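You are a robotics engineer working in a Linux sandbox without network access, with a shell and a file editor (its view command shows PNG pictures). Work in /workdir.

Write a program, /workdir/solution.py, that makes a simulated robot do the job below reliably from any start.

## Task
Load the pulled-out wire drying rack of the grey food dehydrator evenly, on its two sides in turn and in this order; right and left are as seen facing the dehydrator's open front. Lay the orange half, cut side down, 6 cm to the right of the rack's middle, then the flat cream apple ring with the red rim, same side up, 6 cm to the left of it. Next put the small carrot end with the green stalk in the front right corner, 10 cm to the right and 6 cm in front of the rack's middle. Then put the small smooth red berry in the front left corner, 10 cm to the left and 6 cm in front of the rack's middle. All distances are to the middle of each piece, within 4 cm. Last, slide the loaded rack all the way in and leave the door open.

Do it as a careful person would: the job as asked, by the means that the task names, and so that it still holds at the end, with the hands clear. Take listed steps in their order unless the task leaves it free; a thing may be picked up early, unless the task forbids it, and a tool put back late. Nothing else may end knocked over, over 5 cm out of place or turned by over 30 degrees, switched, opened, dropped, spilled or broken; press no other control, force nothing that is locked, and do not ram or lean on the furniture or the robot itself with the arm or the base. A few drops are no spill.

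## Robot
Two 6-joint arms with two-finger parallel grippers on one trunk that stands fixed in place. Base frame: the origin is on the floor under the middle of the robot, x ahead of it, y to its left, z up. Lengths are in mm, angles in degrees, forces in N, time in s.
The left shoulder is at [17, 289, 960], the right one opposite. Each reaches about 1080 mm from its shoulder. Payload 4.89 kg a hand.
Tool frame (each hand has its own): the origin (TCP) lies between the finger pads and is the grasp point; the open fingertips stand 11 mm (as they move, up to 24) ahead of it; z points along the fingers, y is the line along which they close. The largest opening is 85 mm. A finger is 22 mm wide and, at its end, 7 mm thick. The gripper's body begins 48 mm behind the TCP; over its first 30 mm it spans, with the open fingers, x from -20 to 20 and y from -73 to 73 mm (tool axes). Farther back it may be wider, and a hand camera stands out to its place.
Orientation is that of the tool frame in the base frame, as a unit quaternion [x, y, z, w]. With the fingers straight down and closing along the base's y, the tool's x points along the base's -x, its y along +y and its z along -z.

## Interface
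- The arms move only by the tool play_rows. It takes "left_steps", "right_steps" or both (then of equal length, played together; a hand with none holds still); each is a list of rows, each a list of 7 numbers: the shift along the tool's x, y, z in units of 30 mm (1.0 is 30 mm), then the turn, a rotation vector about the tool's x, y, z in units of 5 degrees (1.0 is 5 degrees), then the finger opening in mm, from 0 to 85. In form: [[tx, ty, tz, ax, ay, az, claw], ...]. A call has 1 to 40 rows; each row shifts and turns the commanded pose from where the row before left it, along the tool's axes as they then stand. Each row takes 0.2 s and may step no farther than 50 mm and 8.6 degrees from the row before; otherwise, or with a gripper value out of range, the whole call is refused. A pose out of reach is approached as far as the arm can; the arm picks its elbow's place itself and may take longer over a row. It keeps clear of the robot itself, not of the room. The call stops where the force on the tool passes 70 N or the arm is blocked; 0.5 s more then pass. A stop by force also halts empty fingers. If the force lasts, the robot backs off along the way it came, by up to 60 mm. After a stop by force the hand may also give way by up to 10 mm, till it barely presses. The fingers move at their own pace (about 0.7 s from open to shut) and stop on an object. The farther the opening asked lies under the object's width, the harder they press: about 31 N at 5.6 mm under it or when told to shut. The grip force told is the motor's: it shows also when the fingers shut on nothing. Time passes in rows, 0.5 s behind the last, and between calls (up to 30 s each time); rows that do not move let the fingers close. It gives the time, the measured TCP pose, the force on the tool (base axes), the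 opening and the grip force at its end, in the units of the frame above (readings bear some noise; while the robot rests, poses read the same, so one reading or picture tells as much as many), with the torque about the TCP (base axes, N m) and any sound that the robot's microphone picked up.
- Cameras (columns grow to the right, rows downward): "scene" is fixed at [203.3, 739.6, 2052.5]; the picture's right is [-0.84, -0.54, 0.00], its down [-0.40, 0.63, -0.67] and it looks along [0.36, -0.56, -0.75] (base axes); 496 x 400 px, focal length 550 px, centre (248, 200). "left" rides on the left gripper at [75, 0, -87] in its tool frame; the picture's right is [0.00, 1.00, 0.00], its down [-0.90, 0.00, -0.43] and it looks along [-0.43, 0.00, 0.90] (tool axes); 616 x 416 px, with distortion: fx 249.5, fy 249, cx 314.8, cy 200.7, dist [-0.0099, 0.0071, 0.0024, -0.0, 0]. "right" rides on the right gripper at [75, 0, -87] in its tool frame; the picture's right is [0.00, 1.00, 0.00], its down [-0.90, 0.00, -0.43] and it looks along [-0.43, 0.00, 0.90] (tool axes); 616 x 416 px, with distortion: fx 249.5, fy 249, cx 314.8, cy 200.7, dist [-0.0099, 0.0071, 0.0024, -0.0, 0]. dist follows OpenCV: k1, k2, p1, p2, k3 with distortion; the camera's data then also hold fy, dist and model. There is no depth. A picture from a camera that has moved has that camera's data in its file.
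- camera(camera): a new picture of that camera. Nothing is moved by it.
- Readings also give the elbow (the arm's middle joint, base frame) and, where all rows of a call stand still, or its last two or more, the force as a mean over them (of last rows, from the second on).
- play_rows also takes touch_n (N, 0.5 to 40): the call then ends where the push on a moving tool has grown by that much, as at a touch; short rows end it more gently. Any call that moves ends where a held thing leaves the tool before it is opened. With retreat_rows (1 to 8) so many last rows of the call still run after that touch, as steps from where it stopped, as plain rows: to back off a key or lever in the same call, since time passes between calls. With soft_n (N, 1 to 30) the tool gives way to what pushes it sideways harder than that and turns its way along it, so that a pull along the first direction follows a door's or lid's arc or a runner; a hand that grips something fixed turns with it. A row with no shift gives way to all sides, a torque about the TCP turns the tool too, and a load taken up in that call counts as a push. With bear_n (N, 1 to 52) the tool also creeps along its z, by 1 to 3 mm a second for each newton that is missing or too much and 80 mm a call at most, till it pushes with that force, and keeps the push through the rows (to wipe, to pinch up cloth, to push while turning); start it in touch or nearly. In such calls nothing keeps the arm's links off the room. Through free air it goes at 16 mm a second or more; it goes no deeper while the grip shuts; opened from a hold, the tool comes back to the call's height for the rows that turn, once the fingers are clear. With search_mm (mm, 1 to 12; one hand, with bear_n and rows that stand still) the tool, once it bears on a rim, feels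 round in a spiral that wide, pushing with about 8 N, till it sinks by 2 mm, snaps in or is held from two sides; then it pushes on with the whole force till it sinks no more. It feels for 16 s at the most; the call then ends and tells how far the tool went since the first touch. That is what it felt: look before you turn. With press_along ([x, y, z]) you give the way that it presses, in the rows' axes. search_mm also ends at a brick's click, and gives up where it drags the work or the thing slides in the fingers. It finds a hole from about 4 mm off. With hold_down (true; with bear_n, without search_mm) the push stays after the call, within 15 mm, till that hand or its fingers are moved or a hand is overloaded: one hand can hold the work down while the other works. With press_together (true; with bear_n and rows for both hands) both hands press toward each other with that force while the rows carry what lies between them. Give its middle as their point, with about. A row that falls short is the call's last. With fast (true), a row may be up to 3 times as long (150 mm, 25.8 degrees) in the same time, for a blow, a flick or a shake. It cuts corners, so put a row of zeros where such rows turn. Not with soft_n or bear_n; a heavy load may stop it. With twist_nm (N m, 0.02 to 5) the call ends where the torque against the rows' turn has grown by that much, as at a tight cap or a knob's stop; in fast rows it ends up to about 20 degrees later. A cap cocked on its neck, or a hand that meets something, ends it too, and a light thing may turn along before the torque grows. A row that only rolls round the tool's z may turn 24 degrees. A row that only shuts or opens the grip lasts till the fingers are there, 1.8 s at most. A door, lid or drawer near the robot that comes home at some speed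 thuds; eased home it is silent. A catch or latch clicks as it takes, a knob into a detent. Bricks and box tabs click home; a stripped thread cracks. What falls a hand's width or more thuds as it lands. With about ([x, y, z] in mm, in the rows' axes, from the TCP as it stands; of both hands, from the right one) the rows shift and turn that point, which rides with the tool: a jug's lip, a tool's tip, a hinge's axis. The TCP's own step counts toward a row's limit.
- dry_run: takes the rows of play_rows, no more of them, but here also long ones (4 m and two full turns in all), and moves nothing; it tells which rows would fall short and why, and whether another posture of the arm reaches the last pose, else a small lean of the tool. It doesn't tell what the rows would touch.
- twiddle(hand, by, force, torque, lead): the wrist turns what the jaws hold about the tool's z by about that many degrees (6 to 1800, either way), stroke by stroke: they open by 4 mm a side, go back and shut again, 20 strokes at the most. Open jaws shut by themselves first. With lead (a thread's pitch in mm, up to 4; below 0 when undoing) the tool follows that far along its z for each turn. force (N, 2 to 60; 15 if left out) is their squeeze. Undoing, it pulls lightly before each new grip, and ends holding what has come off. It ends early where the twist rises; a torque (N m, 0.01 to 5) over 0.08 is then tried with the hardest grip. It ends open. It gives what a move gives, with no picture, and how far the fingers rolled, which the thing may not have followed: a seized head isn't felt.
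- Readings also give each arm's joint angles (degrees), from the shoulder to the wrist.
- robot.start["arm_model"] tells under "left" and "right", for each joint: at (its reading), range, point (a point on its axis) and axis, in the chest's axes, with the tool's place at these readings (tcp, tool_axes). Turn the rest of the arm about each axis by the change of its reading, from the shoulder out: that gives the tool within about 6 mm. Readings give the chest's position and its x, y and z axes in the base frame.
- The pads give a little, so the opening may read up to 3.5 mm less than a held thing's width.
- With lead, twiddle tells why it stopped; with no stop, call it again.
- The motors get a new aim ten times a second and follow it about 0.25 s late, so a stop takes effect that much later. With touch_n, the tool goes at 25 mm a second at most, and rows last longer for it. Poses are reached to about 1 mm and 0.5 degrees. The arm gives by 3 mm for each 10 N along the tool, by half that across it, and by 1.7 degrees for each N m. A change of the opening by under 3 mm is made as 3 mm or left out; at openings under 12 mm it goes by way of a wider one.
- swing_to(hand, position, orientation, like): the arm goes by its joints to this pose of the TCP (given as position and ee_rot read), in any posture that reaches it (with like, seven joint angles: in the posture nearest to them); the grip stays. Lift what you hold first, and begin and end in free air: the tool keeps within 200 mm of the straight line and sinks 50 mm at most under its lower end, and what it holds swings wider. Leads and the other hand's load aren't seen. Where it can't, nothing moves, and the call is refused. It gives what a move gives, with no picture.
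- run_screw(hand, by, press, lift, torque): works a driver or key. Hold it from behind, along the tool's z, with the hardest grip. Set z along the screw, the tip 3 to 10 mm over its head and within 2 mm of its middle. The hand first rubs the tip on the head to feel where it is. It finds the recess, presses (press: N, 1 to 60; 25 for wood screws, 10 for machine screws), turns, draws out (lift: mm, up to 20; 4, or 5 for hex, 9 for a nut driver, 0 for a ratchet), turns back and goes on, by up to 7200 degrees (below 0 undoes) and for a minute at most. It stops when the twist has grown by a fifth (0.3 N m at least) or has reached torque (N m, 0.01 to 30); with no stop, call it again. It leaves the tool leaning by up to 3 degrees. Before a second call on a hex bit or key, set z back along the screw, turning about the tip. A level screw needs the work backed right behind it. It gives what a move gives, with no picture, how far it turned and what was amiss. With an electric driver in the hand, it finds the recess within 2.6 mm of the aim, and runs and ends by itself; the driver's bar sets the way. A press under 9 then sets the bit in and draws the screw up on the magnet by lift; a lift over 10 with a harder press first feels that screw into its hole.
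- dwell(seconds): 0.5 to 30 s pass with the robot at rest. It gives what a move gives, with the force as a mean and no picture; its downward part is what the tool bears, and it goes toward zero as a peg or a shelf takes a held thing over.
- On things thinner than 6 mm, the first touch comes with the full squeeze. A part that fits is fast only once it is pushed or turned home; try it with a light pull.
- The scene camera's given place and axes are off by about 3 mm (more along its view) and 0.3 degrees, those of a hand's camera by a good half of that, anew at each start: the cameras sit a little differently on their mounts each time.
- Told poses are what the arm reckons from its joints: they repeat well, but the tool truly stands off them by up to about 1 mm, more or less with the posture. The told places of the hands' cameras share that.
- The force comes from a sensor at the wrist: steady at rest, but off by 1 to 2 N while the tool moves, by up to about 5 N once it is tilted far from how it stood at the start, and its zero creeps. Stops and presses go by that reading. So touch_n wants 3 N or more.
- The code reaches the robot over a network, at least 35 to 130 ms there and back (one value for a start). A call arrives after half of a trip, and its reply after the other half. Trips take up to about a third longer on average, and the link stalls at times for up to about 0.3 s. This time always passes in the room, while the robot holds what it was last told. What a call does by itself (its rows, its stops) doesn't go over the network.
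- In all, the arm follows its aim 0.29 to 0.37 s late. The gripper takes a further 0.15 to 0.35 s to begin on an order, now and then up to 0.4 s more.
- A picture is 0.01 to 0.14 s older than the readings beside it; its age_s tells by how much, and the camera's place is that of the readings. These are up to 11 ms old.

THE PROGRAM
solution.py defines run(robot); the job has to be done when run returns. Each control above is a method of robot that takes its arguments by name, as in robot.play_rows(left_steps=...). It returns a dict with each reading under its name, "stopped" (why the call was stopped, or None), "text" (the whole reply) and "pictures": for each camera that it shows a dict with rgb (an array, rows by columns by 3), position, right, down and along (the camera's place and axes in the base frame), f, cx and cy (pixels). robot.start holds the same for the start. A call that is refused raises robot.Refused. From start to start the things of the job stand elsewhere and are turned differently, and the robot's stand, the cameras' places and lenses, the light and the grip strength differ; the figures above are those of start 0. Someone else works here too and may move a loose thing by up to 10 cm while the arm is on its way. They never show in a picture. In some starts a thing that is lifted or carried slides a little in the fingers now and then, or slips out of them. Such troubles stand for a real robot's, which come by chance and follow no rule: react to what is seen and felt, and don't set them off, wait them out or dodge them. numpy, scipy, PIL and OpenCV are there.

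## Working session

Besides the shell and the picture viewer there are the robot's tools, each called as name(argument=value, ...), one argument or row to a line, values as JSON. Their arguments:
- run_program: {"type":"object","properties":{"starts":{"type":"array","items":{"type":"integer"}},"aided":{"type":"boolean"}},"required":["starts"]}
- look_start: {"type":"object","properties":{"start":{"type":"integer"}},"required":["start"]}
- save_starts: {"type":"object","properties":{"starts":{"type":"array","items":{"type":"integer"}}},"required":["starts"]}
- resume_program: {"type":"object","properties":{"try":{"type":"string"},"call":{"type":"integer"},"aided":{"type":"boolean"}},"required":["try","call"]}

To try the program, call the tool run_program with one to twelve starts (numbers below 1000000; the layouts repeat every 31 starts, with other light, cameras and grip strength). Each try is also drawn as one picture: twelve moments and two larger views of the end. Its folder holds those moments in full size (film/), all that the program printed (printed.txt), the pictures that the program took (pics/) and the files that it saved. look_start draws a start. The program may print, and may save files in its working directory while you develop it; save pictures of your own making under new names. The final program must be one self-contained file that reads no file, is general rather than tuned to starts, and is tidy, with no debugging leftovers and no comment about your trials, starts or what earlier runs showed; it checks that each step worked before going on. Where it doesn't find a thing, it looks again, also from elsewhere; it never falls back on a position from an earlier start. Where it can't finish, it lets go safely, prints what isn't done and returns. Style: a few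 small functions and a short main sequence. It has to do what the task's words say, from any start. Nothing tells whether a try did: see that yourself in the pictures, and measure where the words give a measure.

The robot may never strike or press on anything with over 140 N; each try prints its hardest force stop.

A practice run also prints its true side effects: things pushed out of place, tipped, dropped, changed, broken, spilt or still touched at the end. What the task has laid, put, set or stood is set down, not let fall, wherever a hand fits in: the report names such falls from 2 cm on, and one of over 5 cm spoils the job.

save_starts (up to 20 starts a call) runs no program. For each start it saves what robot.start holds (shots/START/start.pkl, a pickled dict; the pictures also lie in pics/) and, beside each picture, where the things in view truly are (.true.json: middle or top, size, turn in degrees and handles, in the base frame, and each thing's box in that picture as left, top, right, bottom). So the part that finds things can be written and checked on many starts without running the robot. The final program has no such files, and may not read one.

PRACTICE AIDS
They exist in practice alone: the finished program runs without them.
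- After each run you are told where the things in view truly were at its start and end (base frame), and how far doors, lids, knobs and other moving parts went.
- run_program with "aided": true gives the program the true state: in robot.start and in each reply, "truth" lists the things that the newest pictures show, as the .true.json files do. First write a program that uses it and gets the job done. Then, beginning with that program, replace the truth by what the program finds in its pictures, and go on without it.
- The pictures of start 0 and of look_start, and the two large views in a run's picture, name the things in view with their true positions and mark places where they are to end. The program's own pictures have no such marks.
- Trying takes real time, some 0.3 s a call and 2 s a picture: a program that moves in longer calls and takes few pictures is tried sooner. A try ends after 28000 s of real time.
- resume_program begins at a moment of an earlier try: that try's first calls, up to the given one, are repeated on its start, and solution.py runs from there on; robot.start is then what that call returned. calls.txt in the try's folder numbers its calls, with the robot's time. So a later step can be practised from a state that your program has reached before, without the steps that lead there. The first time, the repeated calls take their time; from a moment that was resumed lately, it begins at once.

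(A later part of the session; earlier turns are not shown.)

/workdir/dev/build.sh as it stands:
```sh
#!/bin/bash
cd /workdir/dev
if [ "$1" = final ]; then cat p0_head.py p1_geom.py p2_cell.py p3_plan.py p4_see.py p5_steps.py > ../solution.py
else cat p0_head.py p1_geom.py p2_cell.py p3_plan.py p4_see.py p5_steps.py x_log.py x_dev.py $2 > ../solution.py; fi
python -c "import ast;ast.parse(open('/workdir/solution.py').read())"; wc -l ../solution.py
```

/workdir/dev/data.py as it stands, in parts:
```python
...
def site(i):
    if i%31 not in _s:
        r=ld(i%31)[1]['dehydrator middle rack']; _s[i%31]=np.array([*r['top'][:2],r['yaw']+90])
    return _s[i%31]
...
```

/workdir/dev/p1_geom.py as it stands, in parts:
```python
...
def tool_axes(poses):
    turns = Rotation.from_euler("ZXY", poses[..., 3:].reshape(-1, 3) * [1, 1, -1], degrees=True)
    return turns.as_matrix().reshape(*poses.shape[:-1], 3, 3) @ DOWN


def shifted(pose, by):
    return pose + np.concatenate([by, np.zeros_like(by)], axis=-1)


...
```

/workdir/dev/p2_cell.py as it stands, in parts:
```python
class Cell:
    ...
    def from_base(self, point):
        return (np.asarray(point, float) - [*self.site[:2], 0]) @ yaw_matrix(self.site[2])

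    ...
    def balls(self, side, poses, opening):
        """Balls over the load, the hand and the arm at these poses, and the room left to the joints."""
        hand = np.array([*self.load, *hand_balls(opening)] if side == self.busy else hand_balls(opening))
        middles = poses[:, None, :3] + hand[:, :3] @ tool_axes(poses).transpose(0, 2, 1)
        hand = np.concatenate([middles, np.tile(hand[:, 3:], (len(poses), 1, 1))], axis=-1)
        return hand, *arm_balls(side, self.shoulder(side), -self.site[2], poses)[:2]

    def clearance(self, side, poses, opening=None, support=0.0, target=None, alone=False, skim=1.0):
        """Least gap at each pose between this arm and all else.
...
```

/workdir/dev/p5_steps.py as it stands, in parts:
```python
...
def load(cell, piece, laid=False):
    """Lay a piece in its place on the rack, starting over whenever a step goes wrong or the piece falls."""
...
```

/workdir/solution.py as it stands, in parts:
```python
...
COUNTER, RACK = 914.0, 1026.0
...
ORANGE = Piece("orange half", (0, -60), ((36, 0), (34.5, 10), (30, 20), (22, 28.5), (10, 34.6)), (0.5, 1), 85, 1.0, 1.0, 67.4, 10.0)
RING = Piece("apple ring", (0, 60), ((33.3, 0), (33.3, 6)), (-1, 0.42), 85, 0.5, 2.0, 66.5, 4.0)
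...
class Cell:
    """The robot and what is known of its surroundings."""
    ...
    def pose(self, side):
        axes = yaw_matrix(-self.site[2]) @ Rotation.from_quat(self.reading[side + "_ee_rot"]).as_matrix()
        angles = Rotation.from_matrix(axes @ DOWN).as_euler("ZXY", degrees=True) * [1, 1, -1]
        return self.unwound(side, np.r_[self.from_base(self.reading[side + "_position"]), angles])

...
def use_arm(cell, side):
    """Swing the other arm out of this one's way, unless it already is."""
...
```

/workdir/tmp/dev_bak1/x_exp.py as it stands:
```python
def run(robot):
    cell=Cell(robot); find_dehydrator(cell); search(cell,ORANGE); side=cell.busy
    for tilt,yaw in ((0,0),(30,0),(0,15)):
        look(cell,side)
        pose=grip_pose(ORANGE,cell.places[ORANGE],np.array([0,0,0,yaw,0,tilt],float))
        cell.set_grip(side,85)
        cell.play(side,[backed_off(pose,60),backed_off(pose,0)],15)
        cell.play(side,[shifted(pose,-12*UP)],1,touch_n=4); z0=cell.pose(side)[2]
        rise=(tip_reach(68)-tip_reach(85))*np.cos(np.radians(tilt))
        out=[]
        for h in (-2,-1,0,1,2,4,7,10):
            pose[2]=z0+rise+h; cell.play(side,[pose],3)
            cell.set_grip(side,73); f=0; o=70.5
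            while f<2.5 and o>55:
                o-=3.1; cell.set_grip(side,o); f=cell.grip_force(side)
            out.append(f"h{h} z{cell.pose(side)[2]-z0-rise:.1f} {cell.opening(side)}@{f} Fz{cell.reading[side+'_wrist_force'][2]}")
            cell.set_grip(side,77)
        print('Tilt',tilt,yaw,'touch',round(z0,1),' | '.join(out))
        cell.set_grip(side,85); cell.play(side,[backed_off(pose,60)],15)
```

```bash
cd /workdir/runs; ls | tail -8; cat 037_start21/log.txt | cut -c1-220 | sed -n 1,200p | grep -n -v "picture\|seen" | sed -n 1,140p
```

```text
030_start21
031_start21
032_start3
032_start4
037_start0
037_start21
037_start5
037_start6
4:Site 0.46 [ 496.1 -564.1  -44.6]
5:   8.5 cpu   5 play use_arm/travel l [-688.9  643.  1280.6   38.5   -0.    -0.1] F [-0.4, -0.9, 0.1] grip 85.0 85.1 0.0 
6:  12.1 cpu   5 play aim_came/travel r [-150.    -0.4 1370.4   -0.1   -0.1   10.1] F [0.3, -0.9, 0.4] grip 85.0 85.1 0.0 
8:Site 0.66 [ 500.6 -558.3  -44.9]
9:  14.9 cpu   6 play aim_came/travel r [-190.7  190.6 1257.2    0.     0.    10. ] F [0.9, -1.9, 0.3] grip 85.0 85.1 0.1 
12:  20.0 cpu   6 play use_arm/travel r [-113.9 -483.8 1278.7  -42.4    0.2   -0.3] F [1.1, 0.4, -0.7] grip 85.0 85.1 0.0 
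13:  24.3 cpu   6 play aim_came/travel l [-176.8  429.2 1227.7    0.    -0.1   20.2] F [-0.4, 0.4, -0.1] grip 85.0 85.1 0.0 
16:  30.1 cpu   7 play use_arm/travel l [-739.5  685.7 1281.4   49.1    0.1    0.1] F [-0.5, 0.5, -0.6] grip 85.0 85.1 0.0 
17:  31.6 cpu   7 set_ take/reach_ r [-113.8 -483.5 1278.6  -42.4    0.1   -0.2] F [0.7, -0.4, -0.4] grip 85.0 85.1 0.1 
18:  35.7 cpu   7 play reach_fo/travel r [-137.7 -349.2 1025.8   29.8   -0.1   29.9] F [0.8, -1.4, 1.0] grip 85.0 85.1 0.1 
21:  39.0 cpu   7 play reach_fo/move r [-116.  -337.3  978.7   30.1   -0.1   29.9] F [1.8, -0.1, 1.4] grip 85.0 85.1 0.0 
24:Trying the orange half again: the orange half is not where it was
25:  40.7 cpu   7 set_ load/withdr r [-116.  -337.3  978.8   30.1   -0.1   29.9] F [1.7, 0.0, 1.0] grip 85.0 85.1 0.0 
26:  42.0 cpu   7 play load/withdr r [-115.8 -338.4  992.7   30.1   -0.1   29.9] F [0.7, -0.3, 0.0] grip 85.0 85.1 0.1 
27:  44.6 cpu   8 set_ take/reach_ r [-115.7 -338.3  992.6   30.1   -0.1   29.9] F [0.9, -0.1, 0.0] grip 85.0 85.1 0.0 
28:  46.5 cpu   8 play reach_fo/travel r [-115.2 -279.3 1032.3    9.9    0.3   20.1] F [1.4, -1.0, 0.6] grip 85.0 85.1 0.0 
31:  49.8 cpu   8 play reach_fo/move r [ -94.8 -274.5  980.4   10.    -0.1   20.1] F [0.6, -0.5, 0.4] grip 85.0 85.1 0.0 
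34:  52.3 cpu   8 play reach_fo/move r [ -83.7 -271.6  947.6   10.    -0.1   20.1] F [0.7, -0.7, 0.7] grip 85.0 85.1 0.1 
35:  54.1 cpu   8 play reach_fo/move r [ -83.5 -272.5  932.7   10.    -0.1   20.1] F [0.3, -0.6, 0.8] grip 85.0 85.1 0.1 
36:  56.5 cpu   8 play take/reach_ r [ -83.3 -273.1  928.3   10.1    0.    19.8] F [0.2, -0.6, 1.9] grip 85.0 85.1 0.1 stopped in row 9 (right hand): TOUCH
37:  57.6 cpu   8 play reach_fo/move r [ -83.7 -271.6  933.9   10.1    0.    19.8] F [1.9, 0.1, -0.1] grip 85.0 85.1 0.0 
38:  59.8 cpu   8 set_ load/take r [ -83.7 -271.6  934.2   10.     0.1   19.8] F [2.1, -0.8, 0.7] grip 67.4 68.0 3.4 
39:  60.8 cpu   8 grip load/take r [ -83.7 -271.6  934.2   10.     0.1   19.8] F [2.0, -0.5, 0.5] grip 67.4 68.0 2.9 
40:  62.4 cpu   8 set_ load/take r [ -83.7 -271.6  934.1   10.     0.1   19.8] F [1.8, 0.0, 0.8] grip 68.27037037037037 68.0 3.0 
41:  64.3 cpu   8 set_ load/take r [ -84.  -272.2  934.5   10.1   -0.1   19.8] F [0.8, 0.0, 2.9] grip 64.77037037037037 66.4 8.8 
42:  65.4 cpu   8 grip load/take r [ -84.  -272.2  934.5   10.1   -0.1   19.8] F [0.7, -0.2, 3.1] grip 64.77037037037037 66.4 8.2 
43:  71.3 cpu  11 play put/travel r [  -9.8  -60.1 1073.2    9.6    0.1   20. ] F [1.1, -1.2, -0.9] grip 64.77037037037037 66.4 8.2 
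44:  72.9 cpu  11 play load/put r [ -10.4  -60.5 1056.2   10.2    0.1   20.1] F [2.1, -0.6, -0.6] grip 64.77037037037037 66.4 8.3 
45:  75.2 cpu  11 play load/put r [ -10.2  -59.4 1046.3   10.2   -0.1   19.6] F [0.7, -0.1, 1.3] grip 64.77037037037037 66.4 8.3 stopped in row 9 (right hand): TOUCH
46:  76.3 cpu  11 grip holds/<genex r [ -10.2  -59.4 1046.3   10.2   -0.1   19.6] F [0.6, 0.0, 0.6] grip 64.77037037037037 66.4 7.9 
47:  77.3 cpu  11 grip holds/<genex r [ -10.2  -59.5 1046.3   10.2   -0.1   19.6] F [1.1, -0.3, 0.6] grip 64.77037037037037 66.4 7.6 
48:  79.3 cpu  11 set_ load/put r [ -10.2  -59.5 1046.3   10.2   -0.1   19.6] F [1.0, -0.4, 0.7] grip 85.0 85.1 0.0 
49:  82.0 cpu  11 play put/move r [ -40.9  -64.9 1144.5    9.9    0.    20. ] F [0.9, -1.0, -0.2] grip 85.0 85.1 0.1 
52:  86.8 cpu  12 play use_arm/travel r [-114.8 -483.4 1278.8  -42.4   -0.1   -0.1] F [1.7, -0.1, -0.3] grip 85.0 85.1 0.1 
53:  88.4 cpu  12 set_ take/reach_ l [-739.3  685.9 1281.2   49.     0.2    0. ] F [-0.2, -0.2, 0.0] grip 85.0 85.1 0.0 
54:  93.7 cpu  12 play reach_fo/travel l [-154.3  407.6  998.9  -19.8    0.3   55. ] F [0.1, -0.3, 0.4] grip 85.0 85.1 0.1 
57:  97.0 cpu  13 play reach_fo/move l [-108.3  393.2  967.1  -20.1   -0.    55.2] F [0.6, 0.7, 0.2] grip 85.0 85.1 0.0 
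60:  99.5 cpu  13 play reach_fo/move l [-81.3 381.7 947.3 -20.2  -0.3  54.9] F [0.4, 0.3, 0.3] grip 85.0 85.1 0.0 
61: 101.2 cpu  13 play reach_fo/move l [-80.9 382.1 934.  -20.2   0.   55.2] F [0.6, -0.1, 0.0] grip 85.0 85.1 0.1 
62: 103.5 cpu  13 play take/reach_ l [-80.8 381.9 929.2 -19.8   0.2  55. ] F [0.7, -0.1, 1.5] grip 85.0 85.1 0.8 stopped in row 9 (left hand): TOUCH
63: 104.4 cpu  13 play reach_fo/move l [-81.2 382.7 933.3 -19.8   0.2  54.9] F [0.0, 0.1, -0.2] grip 85.0 85.1 0.0 
64: 106.4 cpu  13 set_ load/take l [-81.2 382.5 933.4 -19.9  -0.1  54.6] F [0.1, 0.1, -0.2] grip 66.5 66.4 0.1 
65: 107.5 cpu  13 grip load/take l [-81.2 382.5 933.4 -19.9  -0.1  54.5] F [0.1, 0.0, -0.1] grip 66.5 66.4 0.1 
66: 109.0 cpu  13 set_ load/take l [-81.2 382.5 933.4 -19.9  -0.1  54.5] F [0.3, 0.3, -0.3] grip 68.55555555555556 69.1 0.1 
67: 111.0 cpu  13 set_ load/take l [-81.2 382.5 933.5 -19.9  -0.1  54.6] F [0.4, 0.2, -0.1] grip 65.05555555555556 65.5 0.8 
68: 112.1 cpu  13 grip load/take l [-81.2 382.5 933.5 -19.9  -0.1  54.6] F [0.4, -0.2, 0.1] grip 65.05555555555556 65.5 0.6 
69: 113.7 cpu  13 set_ load/take l [-81.2 382.5 933.4 -19.9  -0.1  54.5] F [0.3, 0.1, 0.0] grip 67.2962962962963 68.4 0.0 
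70: 115.8 cpu  13 set_ load/take l [-81.5 382.6 933.4 -19.9   0.   54.5] F [0.2, -0.3, 0.7] grip 63.7962962962963 64.4 0.2 stopped in row 4 (left hand): the held thing left the tool; the commanded pose is now the measured o
71: 116.9 cpu  13 grip load/take l [-81.5 382.6 933.4 -19.9  -0.1  54.6] F [0.1, -0.3, 0.4] grip 63.7962962962963 64.8 0.9 
72: 118.4 cpu  13 set_ load/take l [-81.5 382.6 933.4 -19.9  -0.1  54.6] F [0.2, 0.0, 0.7] grip 66.14814814814815 64.8 0.5 
73: 120.4 cpu  13 set_ load/take l [-81.5 382.5 933.8 -19.9   0.   54.5] F [-0.1, -0.3, 1.4] grip 62.64814814814815 62.8 4.0 
74: 121.5 cpu  13 grip load/take l [-81.6 382.6 933.8 -19.9   0.   54.5] F [0.0, -0.3, 1.5] grip 62.64814814814815 62.8 3.8 
75: 127.8 cpu  15 play put/travel l [ -39.7  245.  1254.7  -12.5    0.    53.6] F [0.3, 0.4, -0.4] grip 62.64814814814815 61.6 0.1 stopped in row 14 (left hand): the held thing left the tool; the commanded pose is now the m
76:Trying the apple ring again: the left arm did not get there: stopped in row 14 (left hand): the held thing left the tool; the commanded pose is now the measured one
77: 128.8 cpu  15 grip holds/<genex l [ -39.7  245.  1254.8  -12.5    0.    53.6] F [0.6, 0.3, -0.2] grip 62.64814814814815 61.6 0.1 
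78: 129.9 cpu  15 grip holds/<genex l [ -39.7  245.  1254.8  -12.5    0.    53.6] F [0.4, 0.3, -0.1] grip 62.64814814814815 61.6 0.0 
79: 132.0 cpu  15 set_ load/withdr l [ -39.7  245.  1254.8  -12.5    0.    53.6] F [0.5, 0.5, -0.2] grip 85.0 85.1 0.1 
80: 133.3 cpu  15 play load/withdr l [ -40.   245.1 1268.4  -12.5    0.    53.6] F [0.4, 0.3, -0.1] grip 85.0 85.1 0.0 
81: 139.1 cpu  15 play use_arm/travel l [-740.1  686.3 1279.8   49.    -0.2   -0. ] F [-0.3, -0.1, -0.3] grip 85.0 85.1 0.1 
82: 144.1 cpu  15 play aim_came/travel r [-191.4  189.7 1257.4   -0.    -0.3   10.1] F [0.2, -0.5, -0.5] grip 85.0 85.1 0.1 
85: 149.2 cpu  16 play use_arm/travel r [-114.4 -483.1 1276.   -42.4    0.5   -0.3] F [1.0, -0.2, -0.6] grip 85.0 85.1 0.1 
86: 153.8 cpu  16 play aim_came/travel l [-177.5  430.6 1225.6    0.1    0.2   19.7] F [-0.3, -0.3, 0.4] grip 85.0 85.1 0.0 
89: 156.4 cpu  17 set_ take/reach_ l [-177.5  430.9 1225.3    0.2    0.1   19.7] F [-0.1, 0.3, 0.2] grip 85.0 85.1 0.0 
90: 165.6 cpu  19 play reach_fo/travel l [-60.4 347.6 999.4 109.9   0.1 -54.9] F [1.0, -0.5, -0.1] grip 85.0 85.1 0.1 
93: 169.1 cpu  19 play reach_fo/move l [-42.4 300.9 967.6 109.9   0.  -55. ] F [1.0, 0.0, 0.3] grip 85.0 85.1 0.1 
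96: 171.6 cpu  19 play reach_fo/move l [-33.7 274.4 947.9 110.3  -0.5 -55. ] F [1.0, 0.0, 0.3] grip 85.0 85.1 0.0 
97: 173.4 cpu  19 play reach_fo/move l [-34.1 274.4 933.7 109.7   0.1 -55. ] F [0.5, 0.0, 0.3] grip 85.0 85.1 0.0 
98: 175.6 cpu  19 play take/reach_ l [-34.6 274.5 929.1 109.7  -0.  -55. ] F [1.6, -0.6, 1.7] grip 85.0 85.1 0.0 stopped in row 8 (left hand): TOUCH
99: 176.5 cpu  19 play reach_fo/move l [-33.3 274.7 933.3 109.7   0.1 -55. ] F [0.8, -0.1, 0.4] grip 85.0 85.1 0.0 
100: 178.5 cpu  19 set_ load/take l [-33.5 274.7 933.2 110.3   0.1 -55. ] F [0.7, -0.2, 0.0] grip 66.5 66.4 0.4 
101: 179.5 cpu  19 grip load/take l [-33.5 274.7 933.2 110.3   0.1 -55. ] F [0.8, -0.1, -0.1] grip 66.5 66.4 0.8 
102: 181.1 cpu  19 set_ load/take l [-33.5 274.7 933.2 110.3   0.1 -55. ] F [1.1, 0.1, 0.1] grip 68.81481481481481 69.7 0.0 
103: 182.6 cpu  19 set_ load/take l [-33.5 274.7 933.3 110.3   0.1 -55. ] F [0.7, -0.2, 0.6] grip 65.31481481481481 66.1 1.1 
104: 183.7 cpu  19 grip load/take l [-33.5 274.7 933.2 110.3   0.1 -55. ] F [1.0, -0.2, 0.6] grip 65.31481481481481 66.1 1.5 
105: 185.2 cpu  19 set_ load/take l [-33.5 274.7 933.2 110.3   0.1 -55. ] F [0.9, -0.2, 0.3] grip 67.88888888888889 68.8 0.0 
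106: 187.0 cpu  19 set_ load/take l [-33.4 274.8 933.4 110.4  -0.  -55. ] F [1.0, -0.1, 0.3] grip 64.38888888888889 66.1 7.0 stopped in row 4 (left hand): the held thing left the tool; the commanded pose is now the measured 
107: 188.0 cpu  19 grip load/take l [-33.5 274.9 933.4 110.4  -0.  -55. ] F [1.1, -0.3, 0.4] grip 64.38888888888889 74.3 0.0 
108: 189.6 cpu  19 set_ load/take l [-33.5 274.9 933.4 110.3   0.1 -55. ] F [1.1, -0.7, 0.7] grip 66.4074074074074 65.2 1.3 
109: 191.5 cpu  19 set_ load/take l [-33.6 275.  933.7 110.3   0.1 -55. ] F [1.0, -0.1, 1.2] grip 62.907407407407405 63.5 4.1 
110: 192.6 cpu  19 grip load/take l [-33.6 275.  933.6 110.3   0.1 -55. ] F [1.2, -0.4, 1.3] grip 62.907407407407405 63.5 4.0 
111: 197.4 cpu  22 play put/travel l [-127.7  346.8  956.8   97.5    0.1  -46.4] F [0.2, -0.8, 0.0] grip 62.907407407407405 61.9 0.0 stopped in row 6 (left hand): the held thing left the tool; the commanded pose is now the m
112:Trying the apple ring again: the left arm did not get there: stopped in row 6 (left hand): the held thing left the tool; the commanded pose is now the measured one
113: 198.4 cpu  22 grip holds/<genex l [-127.7  346.8  956.8   97.6    0.1  -46.4] F [0.0, -0.6, 0.1] grip 62.907407407407405 61.9 0.1 
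114: 199.5 cpu  22 grip holds/<genex l [-127.7  346.8  956.8   97.7    0.   -46.4] F [0.3, -0.9, 0.1] grip 62.907407407407405 61.9 0.0 
115: 201.4 cpu  22 set_ load/withdr l [-127.7  346.8  956.8   97.7    0.   -46.4] F [0.2, -1.0, 0.2] grip 85.0 84.8 0.0 
116: 202.8 cpu  22 play load/withdr l [-127.6  347.1  970.9   97.7    0.   -46.4] F [0.6, -0.5, -0.3] grip 85.0 84.8 0.0 
117: 211.0 cpu  24 play aim_came/travel l [-177.5  428.9 1225.3   -0.1    0.1   19.9] F [0.2, 0.6, 0.0] grip 85.0 84.8 0.1 
120: 213.6 cpu  25 set_ take/reach_ l [-177.5  429.2 1225.4   -0.     0.1   20. ] F [0.1, 0.7, 0.4] grip 85.0 84.8 0.1 
121: 222.6 cpu  28 play reach_fo/travel l [-67.6 350.  999.5 110.1   0.1 -54.8] F [1.0, -0.1, 0.0] grip 85.0 84.8 0.1 
124: 226.1 cpu  28 play reach_fo/move l [-51.  301.7 967.4 110.    0.1 -55. ] F [1.3, -0.2, 0.3] grip 85.0 84.8 0.0 
127: 228.6 cpu  28 play reach_fo/move l [-41.8 276.9 948.2 110.   -0.2 -55.3] F [1.0, -0.1, 0.6] grip 85.0 84.8 0.0 
128: 230.3 cpu  28 play reach_fo/move l [-41.7 276.7 933.2 110.   -0.2 -55.3] F [1.0, -0.3, 0.0] grip 85.0 84.8 0.1 
129: 232.4 cpu  28 play take/reach_ l [-41.6 276.5 929.2 110.    0.1 -54.9] F [1.2, -0.7, 1.0] grip 85.0 85.1 0.1 stopped in row 8 (left hand): TOUCH
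130: 233.3 cpu  28 play reach_fo/move l [-41.6 276.5 933.4 109.9   0.1 -54.9] F [1.2, -0.4, 0.3] grip 85.0 84.8 0.2 
131: 235.3 cpu  28 set_ load/take l [-41.6 276.5 933.5 109.9   0.1 -54.9] F [1.1, -0.5, -0.1] grip 66.5 66.8 0.0 
132: 236.3 cpu  28 grip load/take l [-41.6 276.5 933.4 109.9   0.1 -54.9] F [0.8, -0.4, 0.2] grip 66.5 66.8 0.0 
133: 237.9 cpu  28 set_ load/take l [-41.6 276.5 933.5 109.9   0.1 -54.9] F [1.1, -0.1, 0.1] grip 68.51851851851852 66.8 0.0 
134: 239.4 cpu  28 set_ load/take l [-41.7 276.5 933.5 109.9   0.1 -54.9] F [0.7, -0.2, 0.1] grip 65.01851851851852 66.8 0.0 
135: 240.5 cpu  28 grip load/take l [-41.6 276.5 933.5 109.9   0.1 -54.9] F [1.1, -0.2, 0.1] grip 65.01851851851852 66.8 0.0 
136: 242.1 cpu  28 set_ load/take l [-41.6 276.5 933.5 109.9   0.1 -54.9] F [0.9, -0.2, 0.1] grip 67.03703703703704 66.8 0.0 
137: 243.6 cpu  28 set_ load/take l [-41.6 276.5 933.5 109.9   0.1 -54.9] F [0.9, -0.2, 0.4] grip 63.53703703703704 64.4 0.9 
138: 244.7 cpu  28 grip load/take l [-41.6 276.5 933.5 109.9   0.1 -54.9] F [0.7, -0.4, 0.4] grip 63.53703703703704 64.4 0.9 
139: 246.2 cpu  28 set_ load/take l [-41.6 276.5 933.5 109.9   0.1 -54.9] F [0.9, -0.2, 0.2] grip 65.88888888888889 67.1 0.0 
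140: 248.0 cpu  28 set_ load/take l [-41.7 276.6 933.8 110.    0.1 -54.9] F [1.0, -0.3, 0.8] grip 62.38888888888889 63.2 2.6 
141: 249.0 cpu  28 grip load/take l [-41.7 276.6 933.8 110.    0.1 -54.9] F [1.0, -0.3, 1.1] grip 62.38888888888889 63.2 2.7 
142: 270.4 cpu  31 play put/travel l [ -19.5   58.6 1072.1 -169.9   -0.1  -55. ] F [0.3, 0.9, 0.1] grip 62.38888888888889 62.8 1.7 
143: 272.0 cpu  31 play load/put l [ -18.8   58.7 1056.1 -169.9   -0.1  -55. ] F [0.3, 0.0, -0.4] grip 62.38888888888889 62.8 1.8 
144: 274.1 cpu  31 play load/put l [ -18.8   59.  1047.7 -170.2    0.1  -54.8] F [0.0, 0.9, -0.3] grip 62.38888888888889 62.8 1.8 stopped in row 8 (left hand): TOUCH
145: 275.2 cpu  31 grip holds/<genex l [ -18.8   59.  1048.2 -170.2    0.1  -54.8] F [0.0, 0.6, -0.5] grip 62.38888888888889 62.8 1.6 
146: 276.2 cpu  31 grip holds/<genex l [ -18.8   59.  1048.2 -170.2    0.1  -54.8] F [0.2, 0.7, -0.4] grip 62.38888888888889 62.8 1.3 
147: 278.2 cpu  31 set_ load/put l [ -18.8   59.  1048.2 -170.2    0.1  -54.8] F [0.0, 0.7, -0.2] grip 85.0 85.1 0.0 
148: 280.3 cpu  31 play put/move l [ -63.7   50.3 1092.1 -170.2    0.1  -54.8] F [0.4, 0.4, -0.4] grip 85.0 85.1 0.2 
151: 286.6 cpu  35 play use_arm/travel l [ -64.4   52.4 1092.7 -169.8    0.   -54.8] F [0.1, 0.1, -0.9] grip 85.0 85.1 0.0 
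152:Trying the carrot end again: the left arm did not get there: None
153: 288.5 cpu  35 set_ load/withdr l [ -64.7   52.9 1092.7 -169.8    0.   -54.8] F [0.4, 0.3, -0.7] grip 56.0 56.3 0.0 
154: 289.5 cpu  35 play load/withdr l [ -64.7   52.9 1092.7 -169.8    0.   -54.8] F [0.3, 0.4, -1.2] grip 56.0 56.3 0.0 
155: 296.6 cpu  39 play use_arm/travel l [ -15.   240.1 1080.7 -146.9    6.8  -40.1] F [-11.1, -8.3, 2.6] grip 56.0 57.6 0.1 
156:Trying the carrot end again: the left arm did not get there: None
157: 298.2 cpu  39 set_ load/withdr l [ -14.9  240.2 1080.6 -146.9    6.8  -40.1] F [-11.5, -7.7, 2.5] grip 56.0 57.6 0.0 
158: 299.6 cpu  39 play load/withdr l [ -15.2  240.4 1080.9 -146.5    7.4  -39.6] F [-3.2, -1.2, -0.3] grip 56.0 58.0 0.1 stopped in row 3 (left hand): TOUCH
159: 316.9 cpu  42 play use_arm/travel l [-737.2  689.8 1281.2   48.6    0.2    0.2] F [-0.5, -0.6, 0.1] grip 56.0 56.3 0.2 
160: 319.0 cpu  42 set_ take/reach_ r [-114.3 -483.1 1275.8  -42.4    0.4   -0.2] F [0.2, -0.1, 0.6] grip 56.0 56.3 0.1 
161: 322.0 cpu  42 play reach_fo/travel r [ -17.9 -290.8 1043.6   -9.9   -0.2   -0.3] F [0.5, -0.4, 0.5] grip 56.0 56.3 0.1 
164: 325.2 cpu  42 play reach_fo/move r [ -16.8 -295.5  988.5   -9.9    0.3    0.1] F [0.8, -0.4, 0.3] grip 56.0 56.3 0.1 
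167: 327.7 cpu  43 play reach_fo/move r [ -17.6 -296.1  953.4   -9.9   -0.1    0.3] F [0.6, -0.7, 0.8] grip 56.0 56.3 0.0 
168: 329.5 cpu  43 play reach_fo/move r [ -17.1 -296.2  939.1  -10.3   -0.1   -0.1] F [0.7, -0.8, 0.6] grip 56.0 56.3 0.0 
169: 331.8 cpu  43 play take/reach_ r [ -17.2 -295.7  934.1  -10.3   -0.1   -0.1] F [1.2, 0.0, 1.9] grip 56.0 56.3 0.4 stopped in row 9 (right hand): TOUCH
170: 333.0 cpu  43 play reach_fo/move r [ -17.3 -295.7  939.9   -9.8   -0.1   -0.1] F [1.1, 0.2, -0.1] grip 56.0 56.3 0.0 
171: 335.1 cpu  43 set_ load/take r [ -17.3 -295.7  939.9   -9.8   -0.1   -0.1] F [0.9, -0.1, -0.3] grip 27.5 27.5 0.5 
172: 336.2 cpu  43 grip load/take r [ -17.3 -295.7  939.9   -9.8   -0.1   -0.1] F [0.8, 0.0, -0.3] grip 27.5 27.5 0.6 
173: 337.7 cpu  43 set_ load/take r [ -17.3 -295.7  939.9   -9.8   -0.1   -0.1] F [1.0, -0.1, 0.0] grip 29.0 27.5 0.7 
174: 339.7 cpu  43 set_ load/take r [ -17.3 -295.7  940.    -9.8   -0.1   -0.1] F [0.8, -0.1, 0.3] grip 25.5 27.5 10.4 
175: 340.8 cpu  43 grip load/take r [ -17.3 -295.7  940.    -9.8   -0.1   -0.1] F [0.9, 0.1, 0.1] grip 25.5 27.5 10.5 
176: 346.6 cpu  45 play put/travel r [ -61.3  -99.7 1078.7   20.    -0.4   -0. ] F [0.4, 0.3, -0.1] grip 25.5 27.5 10.2 
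177: 348.2 cpu  45 play load/put r [ -59.8 -100.1 1061.5   20.     0.2    0.1] F [0.9, 0.1, 0.4] grip 25.5 27.5 10.6 
178: 351.7 cpu  45 play load/put r [ -59.6 -100.  1042.4   20.     0.2    0.1] F [0.9, 0.0, 0.4] grip 25.5 27.5 10.1 
179:Trying the carrot end again: the carrot end did not come to rest in the fingers
180: 352.8 cpu  45 grip holds/<genex r [ -59.8 -100.  1042.4   20.     0.2    0.1] F [0.8, -0.3, 0.3] grip 25.5 27.5 9.9 
181: 353.8 cpu  45 grip holds/<genex r [ -59.8 -100.  1042.4   20.     0.2    0.1] F [1.1, -0.2, 0.3] grip 25.5 27.5 10.3 
182: 358.8 cpu  45 play load/withdr r [ -59.7 -100.2 1146.    20.     0.3   -0.3] F [0.7, -0.8, -0.2] grip 25.5 27.5 10.0 
```

```bash
cd /workdir/runs/037_start21; ls | head -80 | tr '\n' ' '; grep -n "" calls.txt | sed -n 125,150p | cut -c1-400; cat /workdir/dev/x_exp.py
```

```text
calls.txt film film.png log.txt p001.pkl p002.pkl p003.pkl p004.pkl p005.pkl p006.pkl p007.pkl p008.pkl p009.pkl p010.pkl p011.pkl p012.pkl p013.pkl p014.pkl p015.pkl p016.pkl p017.pkl p018.pkl p019.pkl p020.pkl p021.pkl p022.pkl p023.pkl p024.pkl p025.pkl p026.pkl p027.pkl pics printed.txt solution.py 125:125 274.1 s play_rows
126:126 275.2 s dwell
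127:127 276.2 s dwell
128:128 278.2 s play_rows
129:129 280.3 s play_rows
130:130 280.4 s camera
131:131 285.6 s play_rows
132:132 286.6 s play_rows
133:133 288.5 s play_rows
134:134 289.5 s play_rows
135:135 294.5 s play_rows
136:136 296.6 s play_rows
137:137 298.2 s play_rows
138:138 299.6 s play_rows
139:139 312.1 s play_rows
140:140 316.9 s play_rows
141:141 319.0 s play_rows
142:142 322.0 s play_rows
143:143 322.0 s camera
144:144 325.2 s play_rows
145:145 325.3 s camera
146:146 327.7 s play_rows
147:147 329.5 s play_rows
148:148 331.8 s play_rows
149:149 333.0 s play_rows
150:150 335.1 s play_rows

def _run(robot):
    global plan_grip
    cell = Cell(robot)
    r=[t for t in cell.robot.start['truth'] if t['name']=='dehydrator middle rack'][0]
    cell.site=np.array([*r['top'][:2],r['yaw']+90]); _true['site']=cell.site.copy()
    search(cell,RING)
    for tilt in (25,35,45,55):
        def plan_grip(cell,piece):
            place=cell.places[piece]; side='left'
            poses = cell.unwound(side, grip_pose(piece, place, angle_grid([tilt], range(-30, 31, 5))))
            c=grip_costs(cell,side,piece,poses,place[2])+abs(poses[...,3]+10)/100
            print('Tilt',tilt,c.min()); return side,poses[0,c.argmin()]
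        try: take(cell,RING)
        except Trouble as e: print('Trouble',e); break
        print('Grip',cell.grip['left'],cell.opening('left'),cell.reading['left_gripper_force'])
        p=cell.pose('left'); cell.set_grip('left',85); cell.load=[]
        move(cell,[backed_off(p,0),backed_off(p,HOVER)],12)
        travel(cell,'left',backed_off(grip_pose(RING,cell.traces[RING],np.array([0,0,0,-10,0,15.])),HOVER))
        (lambda: 0)(); put2(cell)
def put2(cell): look(cell,'left')
```

```bash
cd /workdir/dev; cat > x_exp.py <<'EOF'

def _run(robot):
    cell = Cell(robot)
    cell.site=np.array([500.6,-558.3,-44.9]); cell.busy='left'
    print('Pose',cell.pose('left'),cell.reading['left_joint angles'])
    orig=robot.play_rows
    class R:
        Refused=robot.Refused; start=robot.start
        def __getattr__(s,n): return getattr(robot,n)
        def play_rows(s,**k):
            kk={a:b for a,b in k.items() if a.endswith('steps')}
            d=robot.dry_run(**kk); print('Dry',d['text'][:600].replace('\n',' | '), [k for k in d])
            r=orig(**k); print('Text',r['text'][:300].replace('\n',' | ')); print('Rows',len(list(kk.values())[0]),np.round(list(kk.values())[0][:3],2).tolist(), r['left_joint angles']); return r
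    cell.robot=R()
    cell.places={RING:np.array([0,60,RACK]),ORANGE:np.array([0,-60,RACK])}
    try: use_arm(cell,'right')
    except Trouble as e: print('Trouble',e)
def run(robot): _run(robot)
EOF
./build.sh dev x_exp.py; grep -n "def use_arm" ../solution.py
```

```text
836 ../solution.py
353:def use_arm(cell, side):
```

resume_program(
  try="037_start21",
  call=130,
  aided=true,
)

```text
start 21: the program ran to its end; ended at 285 s after 4 calls; force stops 0; side effects: none; picture: runs/038_start21/film.png
truly, at the start (base frame, mm): orange half middle [200.0, -722.0, 932.0], turned 138.0 degrees; dehydrator middle rack top [502.0, -559.0, 1026.0], turned -135.0 degrees; apple ring middle [715.0, -234.0, 917.0], turned 36.0 degrees; carrot end middle [282.0, -757.0, 924.0], turned -154.0 degrees; frozen strawberry middle [827.0, -225.0, 927.0], turned 105.0 degrees; dehydrator middle tray middle [515.0, -571.0, 1024.0], slid to 170.0 (shut 0.0, open 170.0); dehydrator dial middle [454.0, -666.0, 1196.0], turned to 0.0 degrees (shut 0.0, open 180.0); upper pantry left door middle [115.0, -1043.0, 1597.0], turned to 0.0 degrees (shut 0.0, open 92.0); dehydrator door middle [591.0, -332.0, 1041.0], turned to 115.0 degrees (shut 0.0, open 115.0)
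truly, at the end (base frame, mm): orange half middle [453.0, -593.0, 1044.0], turned 141.0 degrees; dehydrator middle rack top [502.0, -559.0, 1026.0], turned -135.0 degrees; apple ring middle [532.0, -505.0, 1029.0], turned -178.0 degrees; carrot end middle [282.0, -757.0, 924.0], turned -154.0 degrees; frozen strawberry middle [827.0, -225.0, 927.0], turned 105.0 degrees; dehydrator middle tray middle [515.0, -571.0, 1024.0], slid to 170.0 (shut 0.0, open 170.0); dehydrator door middle [591.0, -332.0, 1041.0], turned to 115.0 degrees (shut 0.0, open 115.0); dehydrator dial middle [454.0, -666.0, 1196.0], turned to 0.0 degrees (shut 0.0, open 180.0); dehydrator top tray middle [635.0, -691.0, 1094.0], slid to 0.0 (shut 0.0, open 170.0); food dehydrator middle [648.0, -704.0, 1071.0], turned -135.0 degrees; dehydrator bottom tray middle [635.0, -691.0, 954.0], slid to 0.0 (shut 0.0, open 170.0); pot cabinet drawer middle [491.0, -660.0, 785.0], slid to 0.0 (shut 0.0, open 384.0); lid middle [869.0, -545.0, 1033.0], turned -135.0 degrees; wide-mouth jar middle [869.0, -545.0, 975.0], turned -135.0 degrees; upper pantry left door middle [115.0, -1043.0, 1597.0], turned to 0.0 degrees (shut 0.0, open 92.0); dehydrator fan middle [742.0, -798.0, 1042.0], turned to 0.0 degrees (shut 0.0, open 360.0)
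truly, parts that move: dehydrator middle tray slides from 0 (shut) to 170 (open) mm: 170 at the start, 170 to 170 on the way, 170 at the end; dehydrator dial turns from 0 (shut) to 180 (open) degrees: 0 at the start, 0 to 0 on the way, 0 at the end; upper pantry left door turns from 0 (shut) to 92 (open) degrees: 0 at the start, 0 to 0 on the way, 0 at the end; dehydrator door turns from 0 (shut) to 115 (open) degrees: 115 at the start, 115 to 115 on the way, 115 at the end; dehydrator top tray slides from 0 (shut) to 170 (open) mm: 0 at the start, 0 to 0 on the way, 0 at the end; egg cooker button slides from 0 (shut) to 3 (open) mm: -0 at the start, -0 to -0 on the way, -0 at the end; egg cooker lid turns from 0 (shut) to 100 (open) degrees: -0 at the start, -0 to -0 on the way, -0 at the end; pot cabinet drawer slides from 0 (shut) to 384 (open) mm: 0 at the start, 0 to 0 on the way, 0 at the end
Pose [ -63.8   50.3 1092.1 -170.1    0.1  -54.8] [61.7, 59.1, 0.0, 34.6, 145.4, 111.5, -163.8]
Dry left hand would fall short: row 2, 3, 4, 5, 6, 7, 8, 9, 10, 11, 12, 13, 14, 15, 16, 17, 18, 19, 20, 21, 22, 23 (row 2: the arm would meet the other arm; short by 32.0 mm and 2.0 degrees; another posture of the arm reaches the last pose) ['stopped', 'text', 'left hand would fall short', 'truth', 'pictures']
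Text t: 283.9 | left_position: [491.7, -474.8, 1093.3] | left_ee_rot: [0.848, -0.263, 0.439, 0.137] | left_wrist_force: [0.3, 0.3, -0.5] | left_wrist_torque: [-0.06, -0.01, -0.05] | left_opening: 85.1 | left_gripper_force: 0.1 | left_joint angles: [61.7, 58.7, 0.0, 35.1, 145.5, 111.9, -163.5] | left_elbow: [226.0, 97.2,
Rows 40 [[0.0, 0.0, 0.0, 0.0, 0.0, 0.0, 85.0], [0.3, -0.91, -0.64, 0.32, -0.16, -0.23, 85.0], [0.31, -0.92, -0.62, 0.32, -0.16, -0.23, 85.0]] [61.7, 58.7, 0.0, 35.1, 145.5, 111.9, -163.5]
Dry left hand would fall short: row 3, 4, 5, 6, 7, 8, 9, 10, 11, 12, 13, 14, 15, 16 (row 3: the arm would meet the other arm; short by 8.0 mm and 6.0 degrees; no clear posture reaches the last pose from here) ['stopped', 'text', 'left hand would fall short', 'truth', 'pictures']
Text t: 285.3 | left_position: [509.1, -479.3, 1100.2] | left_ee_rot: [0.876, -0.192, 0.413, 0.158] | left_wrist_force: [-0.1, 0.5, -0.6] | left_wrist_torque: [-0.1, -0.04, -0.06] | left_opening: 85.1 | left_gripper_force: 0.1 | left_joint angles: [60.9, 62.5, 0.0, 25.3, 136.9, 111.6, -153.9] | left_elbow: [237.0, 87.0,
Rows 16 [[0.34, -0.34, 0.28, 0.12, -0.36, -0.94, 85.0], [0.22, 0.17, 0.04, 0.13, -0.08, -1.26, 85.0], [0.2, 0.2, 0.04, 0.12, -0.08, -1.27, 85.0]] [60.9, 62.5, 0.0, 25.3, 136.9, 111.6, -153.9]
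 285.3 cpu   3 play use_arm/travel l [ -49.7   62.  1100.2 -163.2    6.8  -52.2] F [-0.1, 0.5, -0.6] grip 85.0 85.1 0.1 
Trouble the left arm did not get there: None
```

```bash
cd /workdir/dev; cat > /tmp/t1.py <<'EOF'
import sys,pickle; sys.path.insert(0,'/workdir/dev')
exec(''.join(open(f'/workdir/dev/{f}').read() for f in ['p0_head.py','p1_geom.py','p2_cell.py','p3_plan.py']))
np.set_printoptions(suppress=True,precision=1,linewidth=200)
import glob
for f in sorted(glob.glob('/workdir/runs/037_start21/p0*.pkl')):
    d=pickle.load(open(f,'rb')); r=d['reading']
    class R: start=r
    c=Cell(R); c.site=d['site']
    if not c.site.any(): continue
    L=np.concatenate(c.balls('left',c.pose('left')[None],85)[:2],axis=1); Rr=np.concatenate(c.balls('right',c.pose('right')[None],85)[:2],axis=1)
    g=np.linalg.norm(L[0,:,None,:3]-Rr[0,None,:,:3],axis=-1)-L[0,:,None,3]-Rr[0,None,:,3]
    print(f[-8:],c.pose('left'),r['right_joint angles'],g.min().round(),np.unravel_index(g.argmin(),g.shape),g.shape)
    if abs(c.pose('left')[3]+170)<2:
        p=c.pose('left'); A=tool_axes(p)
        q=shifted(p,A@np.array([0.3,-0.91,-0.64])*30); print(q)
        L=np.concatenate(c.balls('left',q[None],85)[:2],axis=1)
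        g=np.linalg.norm(L[0,:,None,:3]-Rr[0,None,:,:3],axis=-1)-L[0,:,None,3]-Rr[0,None,:,3]
        i,j=np.unravel_index(g.argmin(),g.shape); print('next',g.min(),i,j,L[0,i],Rr[0,j], c.clearance('left',np.array([p,q])))
        print(r['right_elbow'],c.from_base(r['right_elbow']),Rr[0,17:], r['left_elbow'],c.from_base(r['left_elbow']),L[0,17:])
EOF
python /tmp/t1.py
```

```text
p004.pkl [-689.3  643.6 1280.7   38.5    0.1   -0.1] [-28.3, -20.2, 0.0, 73.7, 63.3, 92.9, 16.1] 359.0 (np.int64(34), np.int64(34)) (40, 40)
p005.pkl [-691.1  633.3 1280.8   38.8    0.1   -0.1] [3.7, -7.9, 0.0, 82.7, 81.5, 97.5, 48.1] 416.0 (np.int64(34), np.int64(34)) (40, 40)
p006.pkl [-176.8  429.2 1227.7    0.    -0.1   20.2] [-106.9, -11.6, 0.0, 79.9, 68.1, 90.0, -19.6] 363.0 (np.int64(18), np.int64(34)) (40, 40)
p007.pkl [-739.3  685.9 1281.2   49.     0.2    0. ] [-125.7, -39.1, 0.0, 134.1, 83.6, 62.1, -113.5] 365.0 (np.int64(35), np.int64(31)) (40, 40)
p008.pkl [-739.3  685.9 1281.2   49.     0.2    0. ] [-119.6, -36.0, 0.0, 140.9, 96.7, 61.2, -106.9] 356.0 (np.int64(35), np.int64(31)) (40, 40)
p009.pkl [-739.5  686.  1281.2   49.     0.3    0. ] [-101.8, -46.1, 0.0, 137.4, 99.2, 71.5, -65.6] 264.0 (np.int64(35), np.int64(31)) (40, 40)
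p010.pkl [-739.3  685.9 1281.2   49.     0.2    0. ] [-96.1, -40.1, 0.0, 144.1, 114.1, 72.5, -59.7] 285.0 (np.int64(35), np.int64(31)) (40, 40)
p011.pkl [-739.3  685.9 1281.2   49.     0.2    0. ] [-45.0, -27.9, 0.0, 117.6, 109.4, 86.5, -9.4] 307.0 (np.int64(34), np.int64(34)) (40, 40)
p012.pkl [-154.3  407.6  998.9  -19.8    0.3   55. ] [-106.7, -11.7, 0.0, 79.9, 68.2, 90.2, -19.5] 415.0 (np.int64(34), np.int64(32)) (40, 40)
p013.pkl [-108.3  393.2  967.1  -20.1   -0.    55.2] [-106.7, -11.7, 0.0, 79.9, 68.2, 90.2, -19.5] 405.0 (np.int64(34), np.int64(32)) (40, 40)
p014.pkl [-740.1  686.1 1279.9   49.    -0.1   -0.1] [3.8, -7.8, 0.0, 82.5, 81.1, 97.6, 48.2] 411.0 (np.int64(34), np.int64(34)) (40, 40)
p015.pkl [-177.5  430.6 1225.6    0.1    0.2   19.7] [-107.1, -11.8, 0.0, 80.5, 68.4, 89.7, -19.8] 363.0 (np.int64(18), np.int64(34)) (40, 40)
p016.pkl [-60.4 347.6 999.4 109.9   0.1 -54.9] [-107.1, -11.8, 0.0, 80.5, 68.4, 89.7, -19.8] 422.0 (np.int64(34), np.int64(35)) (40, 40)
p017.pkl [-42.4 300.9 967.6 109.9   0.  -55. ] [-107.1, -11.8, 0.0, 80.5, 68.4, 89.7, -19.8] 393.0 (np.int64(0), np.int64(38)) (40, 40)
p018.pkl [-177.5  428.9 1225.3   -0.1    0.1   19.9] [-107.1, -11.8, 0.0, 80.5, 68.4, 89.7, -19.8] 361.0 (np.int64(18), np.int64(34)) (40, 40)
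p019.pkl [-67.6 350.  999.5 110.1   0.1 -54.8] [-107.1, -11.8, 0.0, 80.5, 68.4, 89.7, -19.8] 421.0 (np.int64(34), np.int64(35)) (40, 40)
p020.pkl [-51.  301.7 967.4 110.    0.1 -55. ] [-107.0, -11.8, 0.0, 80.5, 68.4, 89.7, -19.8] 390.0 (np.int64(0), np.int64(38)) (40, 40)
p021.pkl [ -63.7   50.3 1092.1 -170.2    0.1  -54.8] [-107.1, -11.8, 0.0, 80.5, 68.4, 89.7, -19.8] 14.0 (np.int64(17), np.int64(36)) (40, 40)
[ -78.7   75.4 1110.5 -170.2    0.1  -54.8]
next 24.295006416727887 16 35 [-280.    40.7 1254.5   47. ] [-320.   -87.1 1292.8   68. ] [-5.5  4.3]
[92.1, -339.1, 1376.1] [-444.2 -132.7 1376.1] [[-138.  -441.  1518.1   49. ]
 [-166.  -387.9 1518.5   49. ]
 [-179.  -406.1 1518.4   61. ]
 [-226.4 -431.  1518.4   61. ]
 [-273.7 -456.  1518.4   61. ]
 [-273.7 -456.  1518.4   63. ]
 [-293.3 -420.5 1502.6   63. ]
 [-312.9 -384.9 1486.8   63. ]
 [-332.5 -349.4 1470.9   63. ]
 [-352.1 -313.8 1455.1   63. ]
 [-371.8 -278.3 1439.3   63. ]
 [-391.4 -242.8 1423.5   63. ]
 [-411.  -207.2 1407.7   63. ]
 [-430.6 -171.7 1391.8   63. ]
 [-450.2 -136.2 1376.    63. ]
 [-432.5 -126.8 1376.    66. ]
 [-326.3  -70.9 1376.    66. ]
 [-328.1  -71.8 1376.    68. ]
 [-320.   -87.1 1292.8   68. ]
 [-312.  -102.4 1209.6   68. ]
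 [-303.9 -117.7 1126.3   68. ]
 [-295.8 -133.  1043.1   68. ]
 [-287.8 -148.3  959.9   68. ]] [226.9, 95.0, 1178.0] [-654.7  270.1 1178. ] [[ -303.2    50.   1210.5    49. ]
 [ -338.8    59.9  1163.2    49. ]
 [ -327.5    77.5  1171.1    61. ]
 [ -313.2   129.1  1171.1    61. ]
 [ -298.9   180.6  1171.1    61. ]
 [ -298.9   180.6  1171.1    63. ]
 [ -340.5   192.9  1175.7    63. ]
 [ -382.    205.3  1180.2    63. ]
 [ -423.5   217.6  1184.8    63. ]
 [ -465.1   229.9  1189.4    63. ]
 [ -506.6   242.2  1194.     63. ]
 [ -548.1   254.5  1198.5    63. ]
 [ -589.7   266.9  1203.1    63. ]
 [ -631.2   279.2  1207.7    63. ]
 [ -672.7   291.5  1212.3    63. ]
 [ -678.1   272.2  1212.3    66. ]
 [ -710.1   156.6  1212.3    66. ]
 [ -709.6   158.5  1212.3    68. ]
 [ -775.5   176.8  1161.8    68. ]
 [ -841.4   195.   1111.3    68. ]
 [ -907.3   213.3  1060.8    68. ]
 [ -973.2   231.6  1010.4    68. ]
 [-1039.1   249.9   959.9    68. ]]
p022.pkl [-737.   689.6 1281.2   48.6    0.3    0.2] [-75.6, -14.2, 0.0, 116.9, 102.4, 90.2, -20.8] 424.0 (np.int64(34), np.int64(34)) (40, 40)
p023.pkl [-737.   689.6 1281.3   48.6    0.3    0.2] [-76.5, -11.6, 0.0, 123.5, 111.8, 89.7, -21.6] 445.0 (np.int64(34), np.int64(34)) (40, 40)
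p024.pkl [-737.   689.5 1281.3   48.6    0.3    0.2] [-86.2, -31.0, 0.0, 97.2, 73.6, 83.5, -41.0] 330.0 (np.int64(34), np.int64(32)) (40, 40)
p025.pkl [-737.   689.6 1281.2   48.6    0.3    0.2] [-66.4, -23.7, 0.0, 126.4, 110.7, 102.8, -122.7] 340.0 (np.int64(34), np.int64(34)) (40, 40)
p026.pkl [-737.   689.6 1281.3   48.6    0.3    0.2] [-68.5, -20.5, 0.0, 132.9, 120.8, 102.3, -124.4] 365.0 (np.int64(34), np.int64(34)) (40, 40)
p027.pkl [-737.   689.6 1281.2   48.6    0.3    0.2] [-72.1, -31.2, 0.0, 132.2, 116.0, 96.2, -158.1] 304.0 (np.int64(34), np.int64(34)) (40, 40)
```

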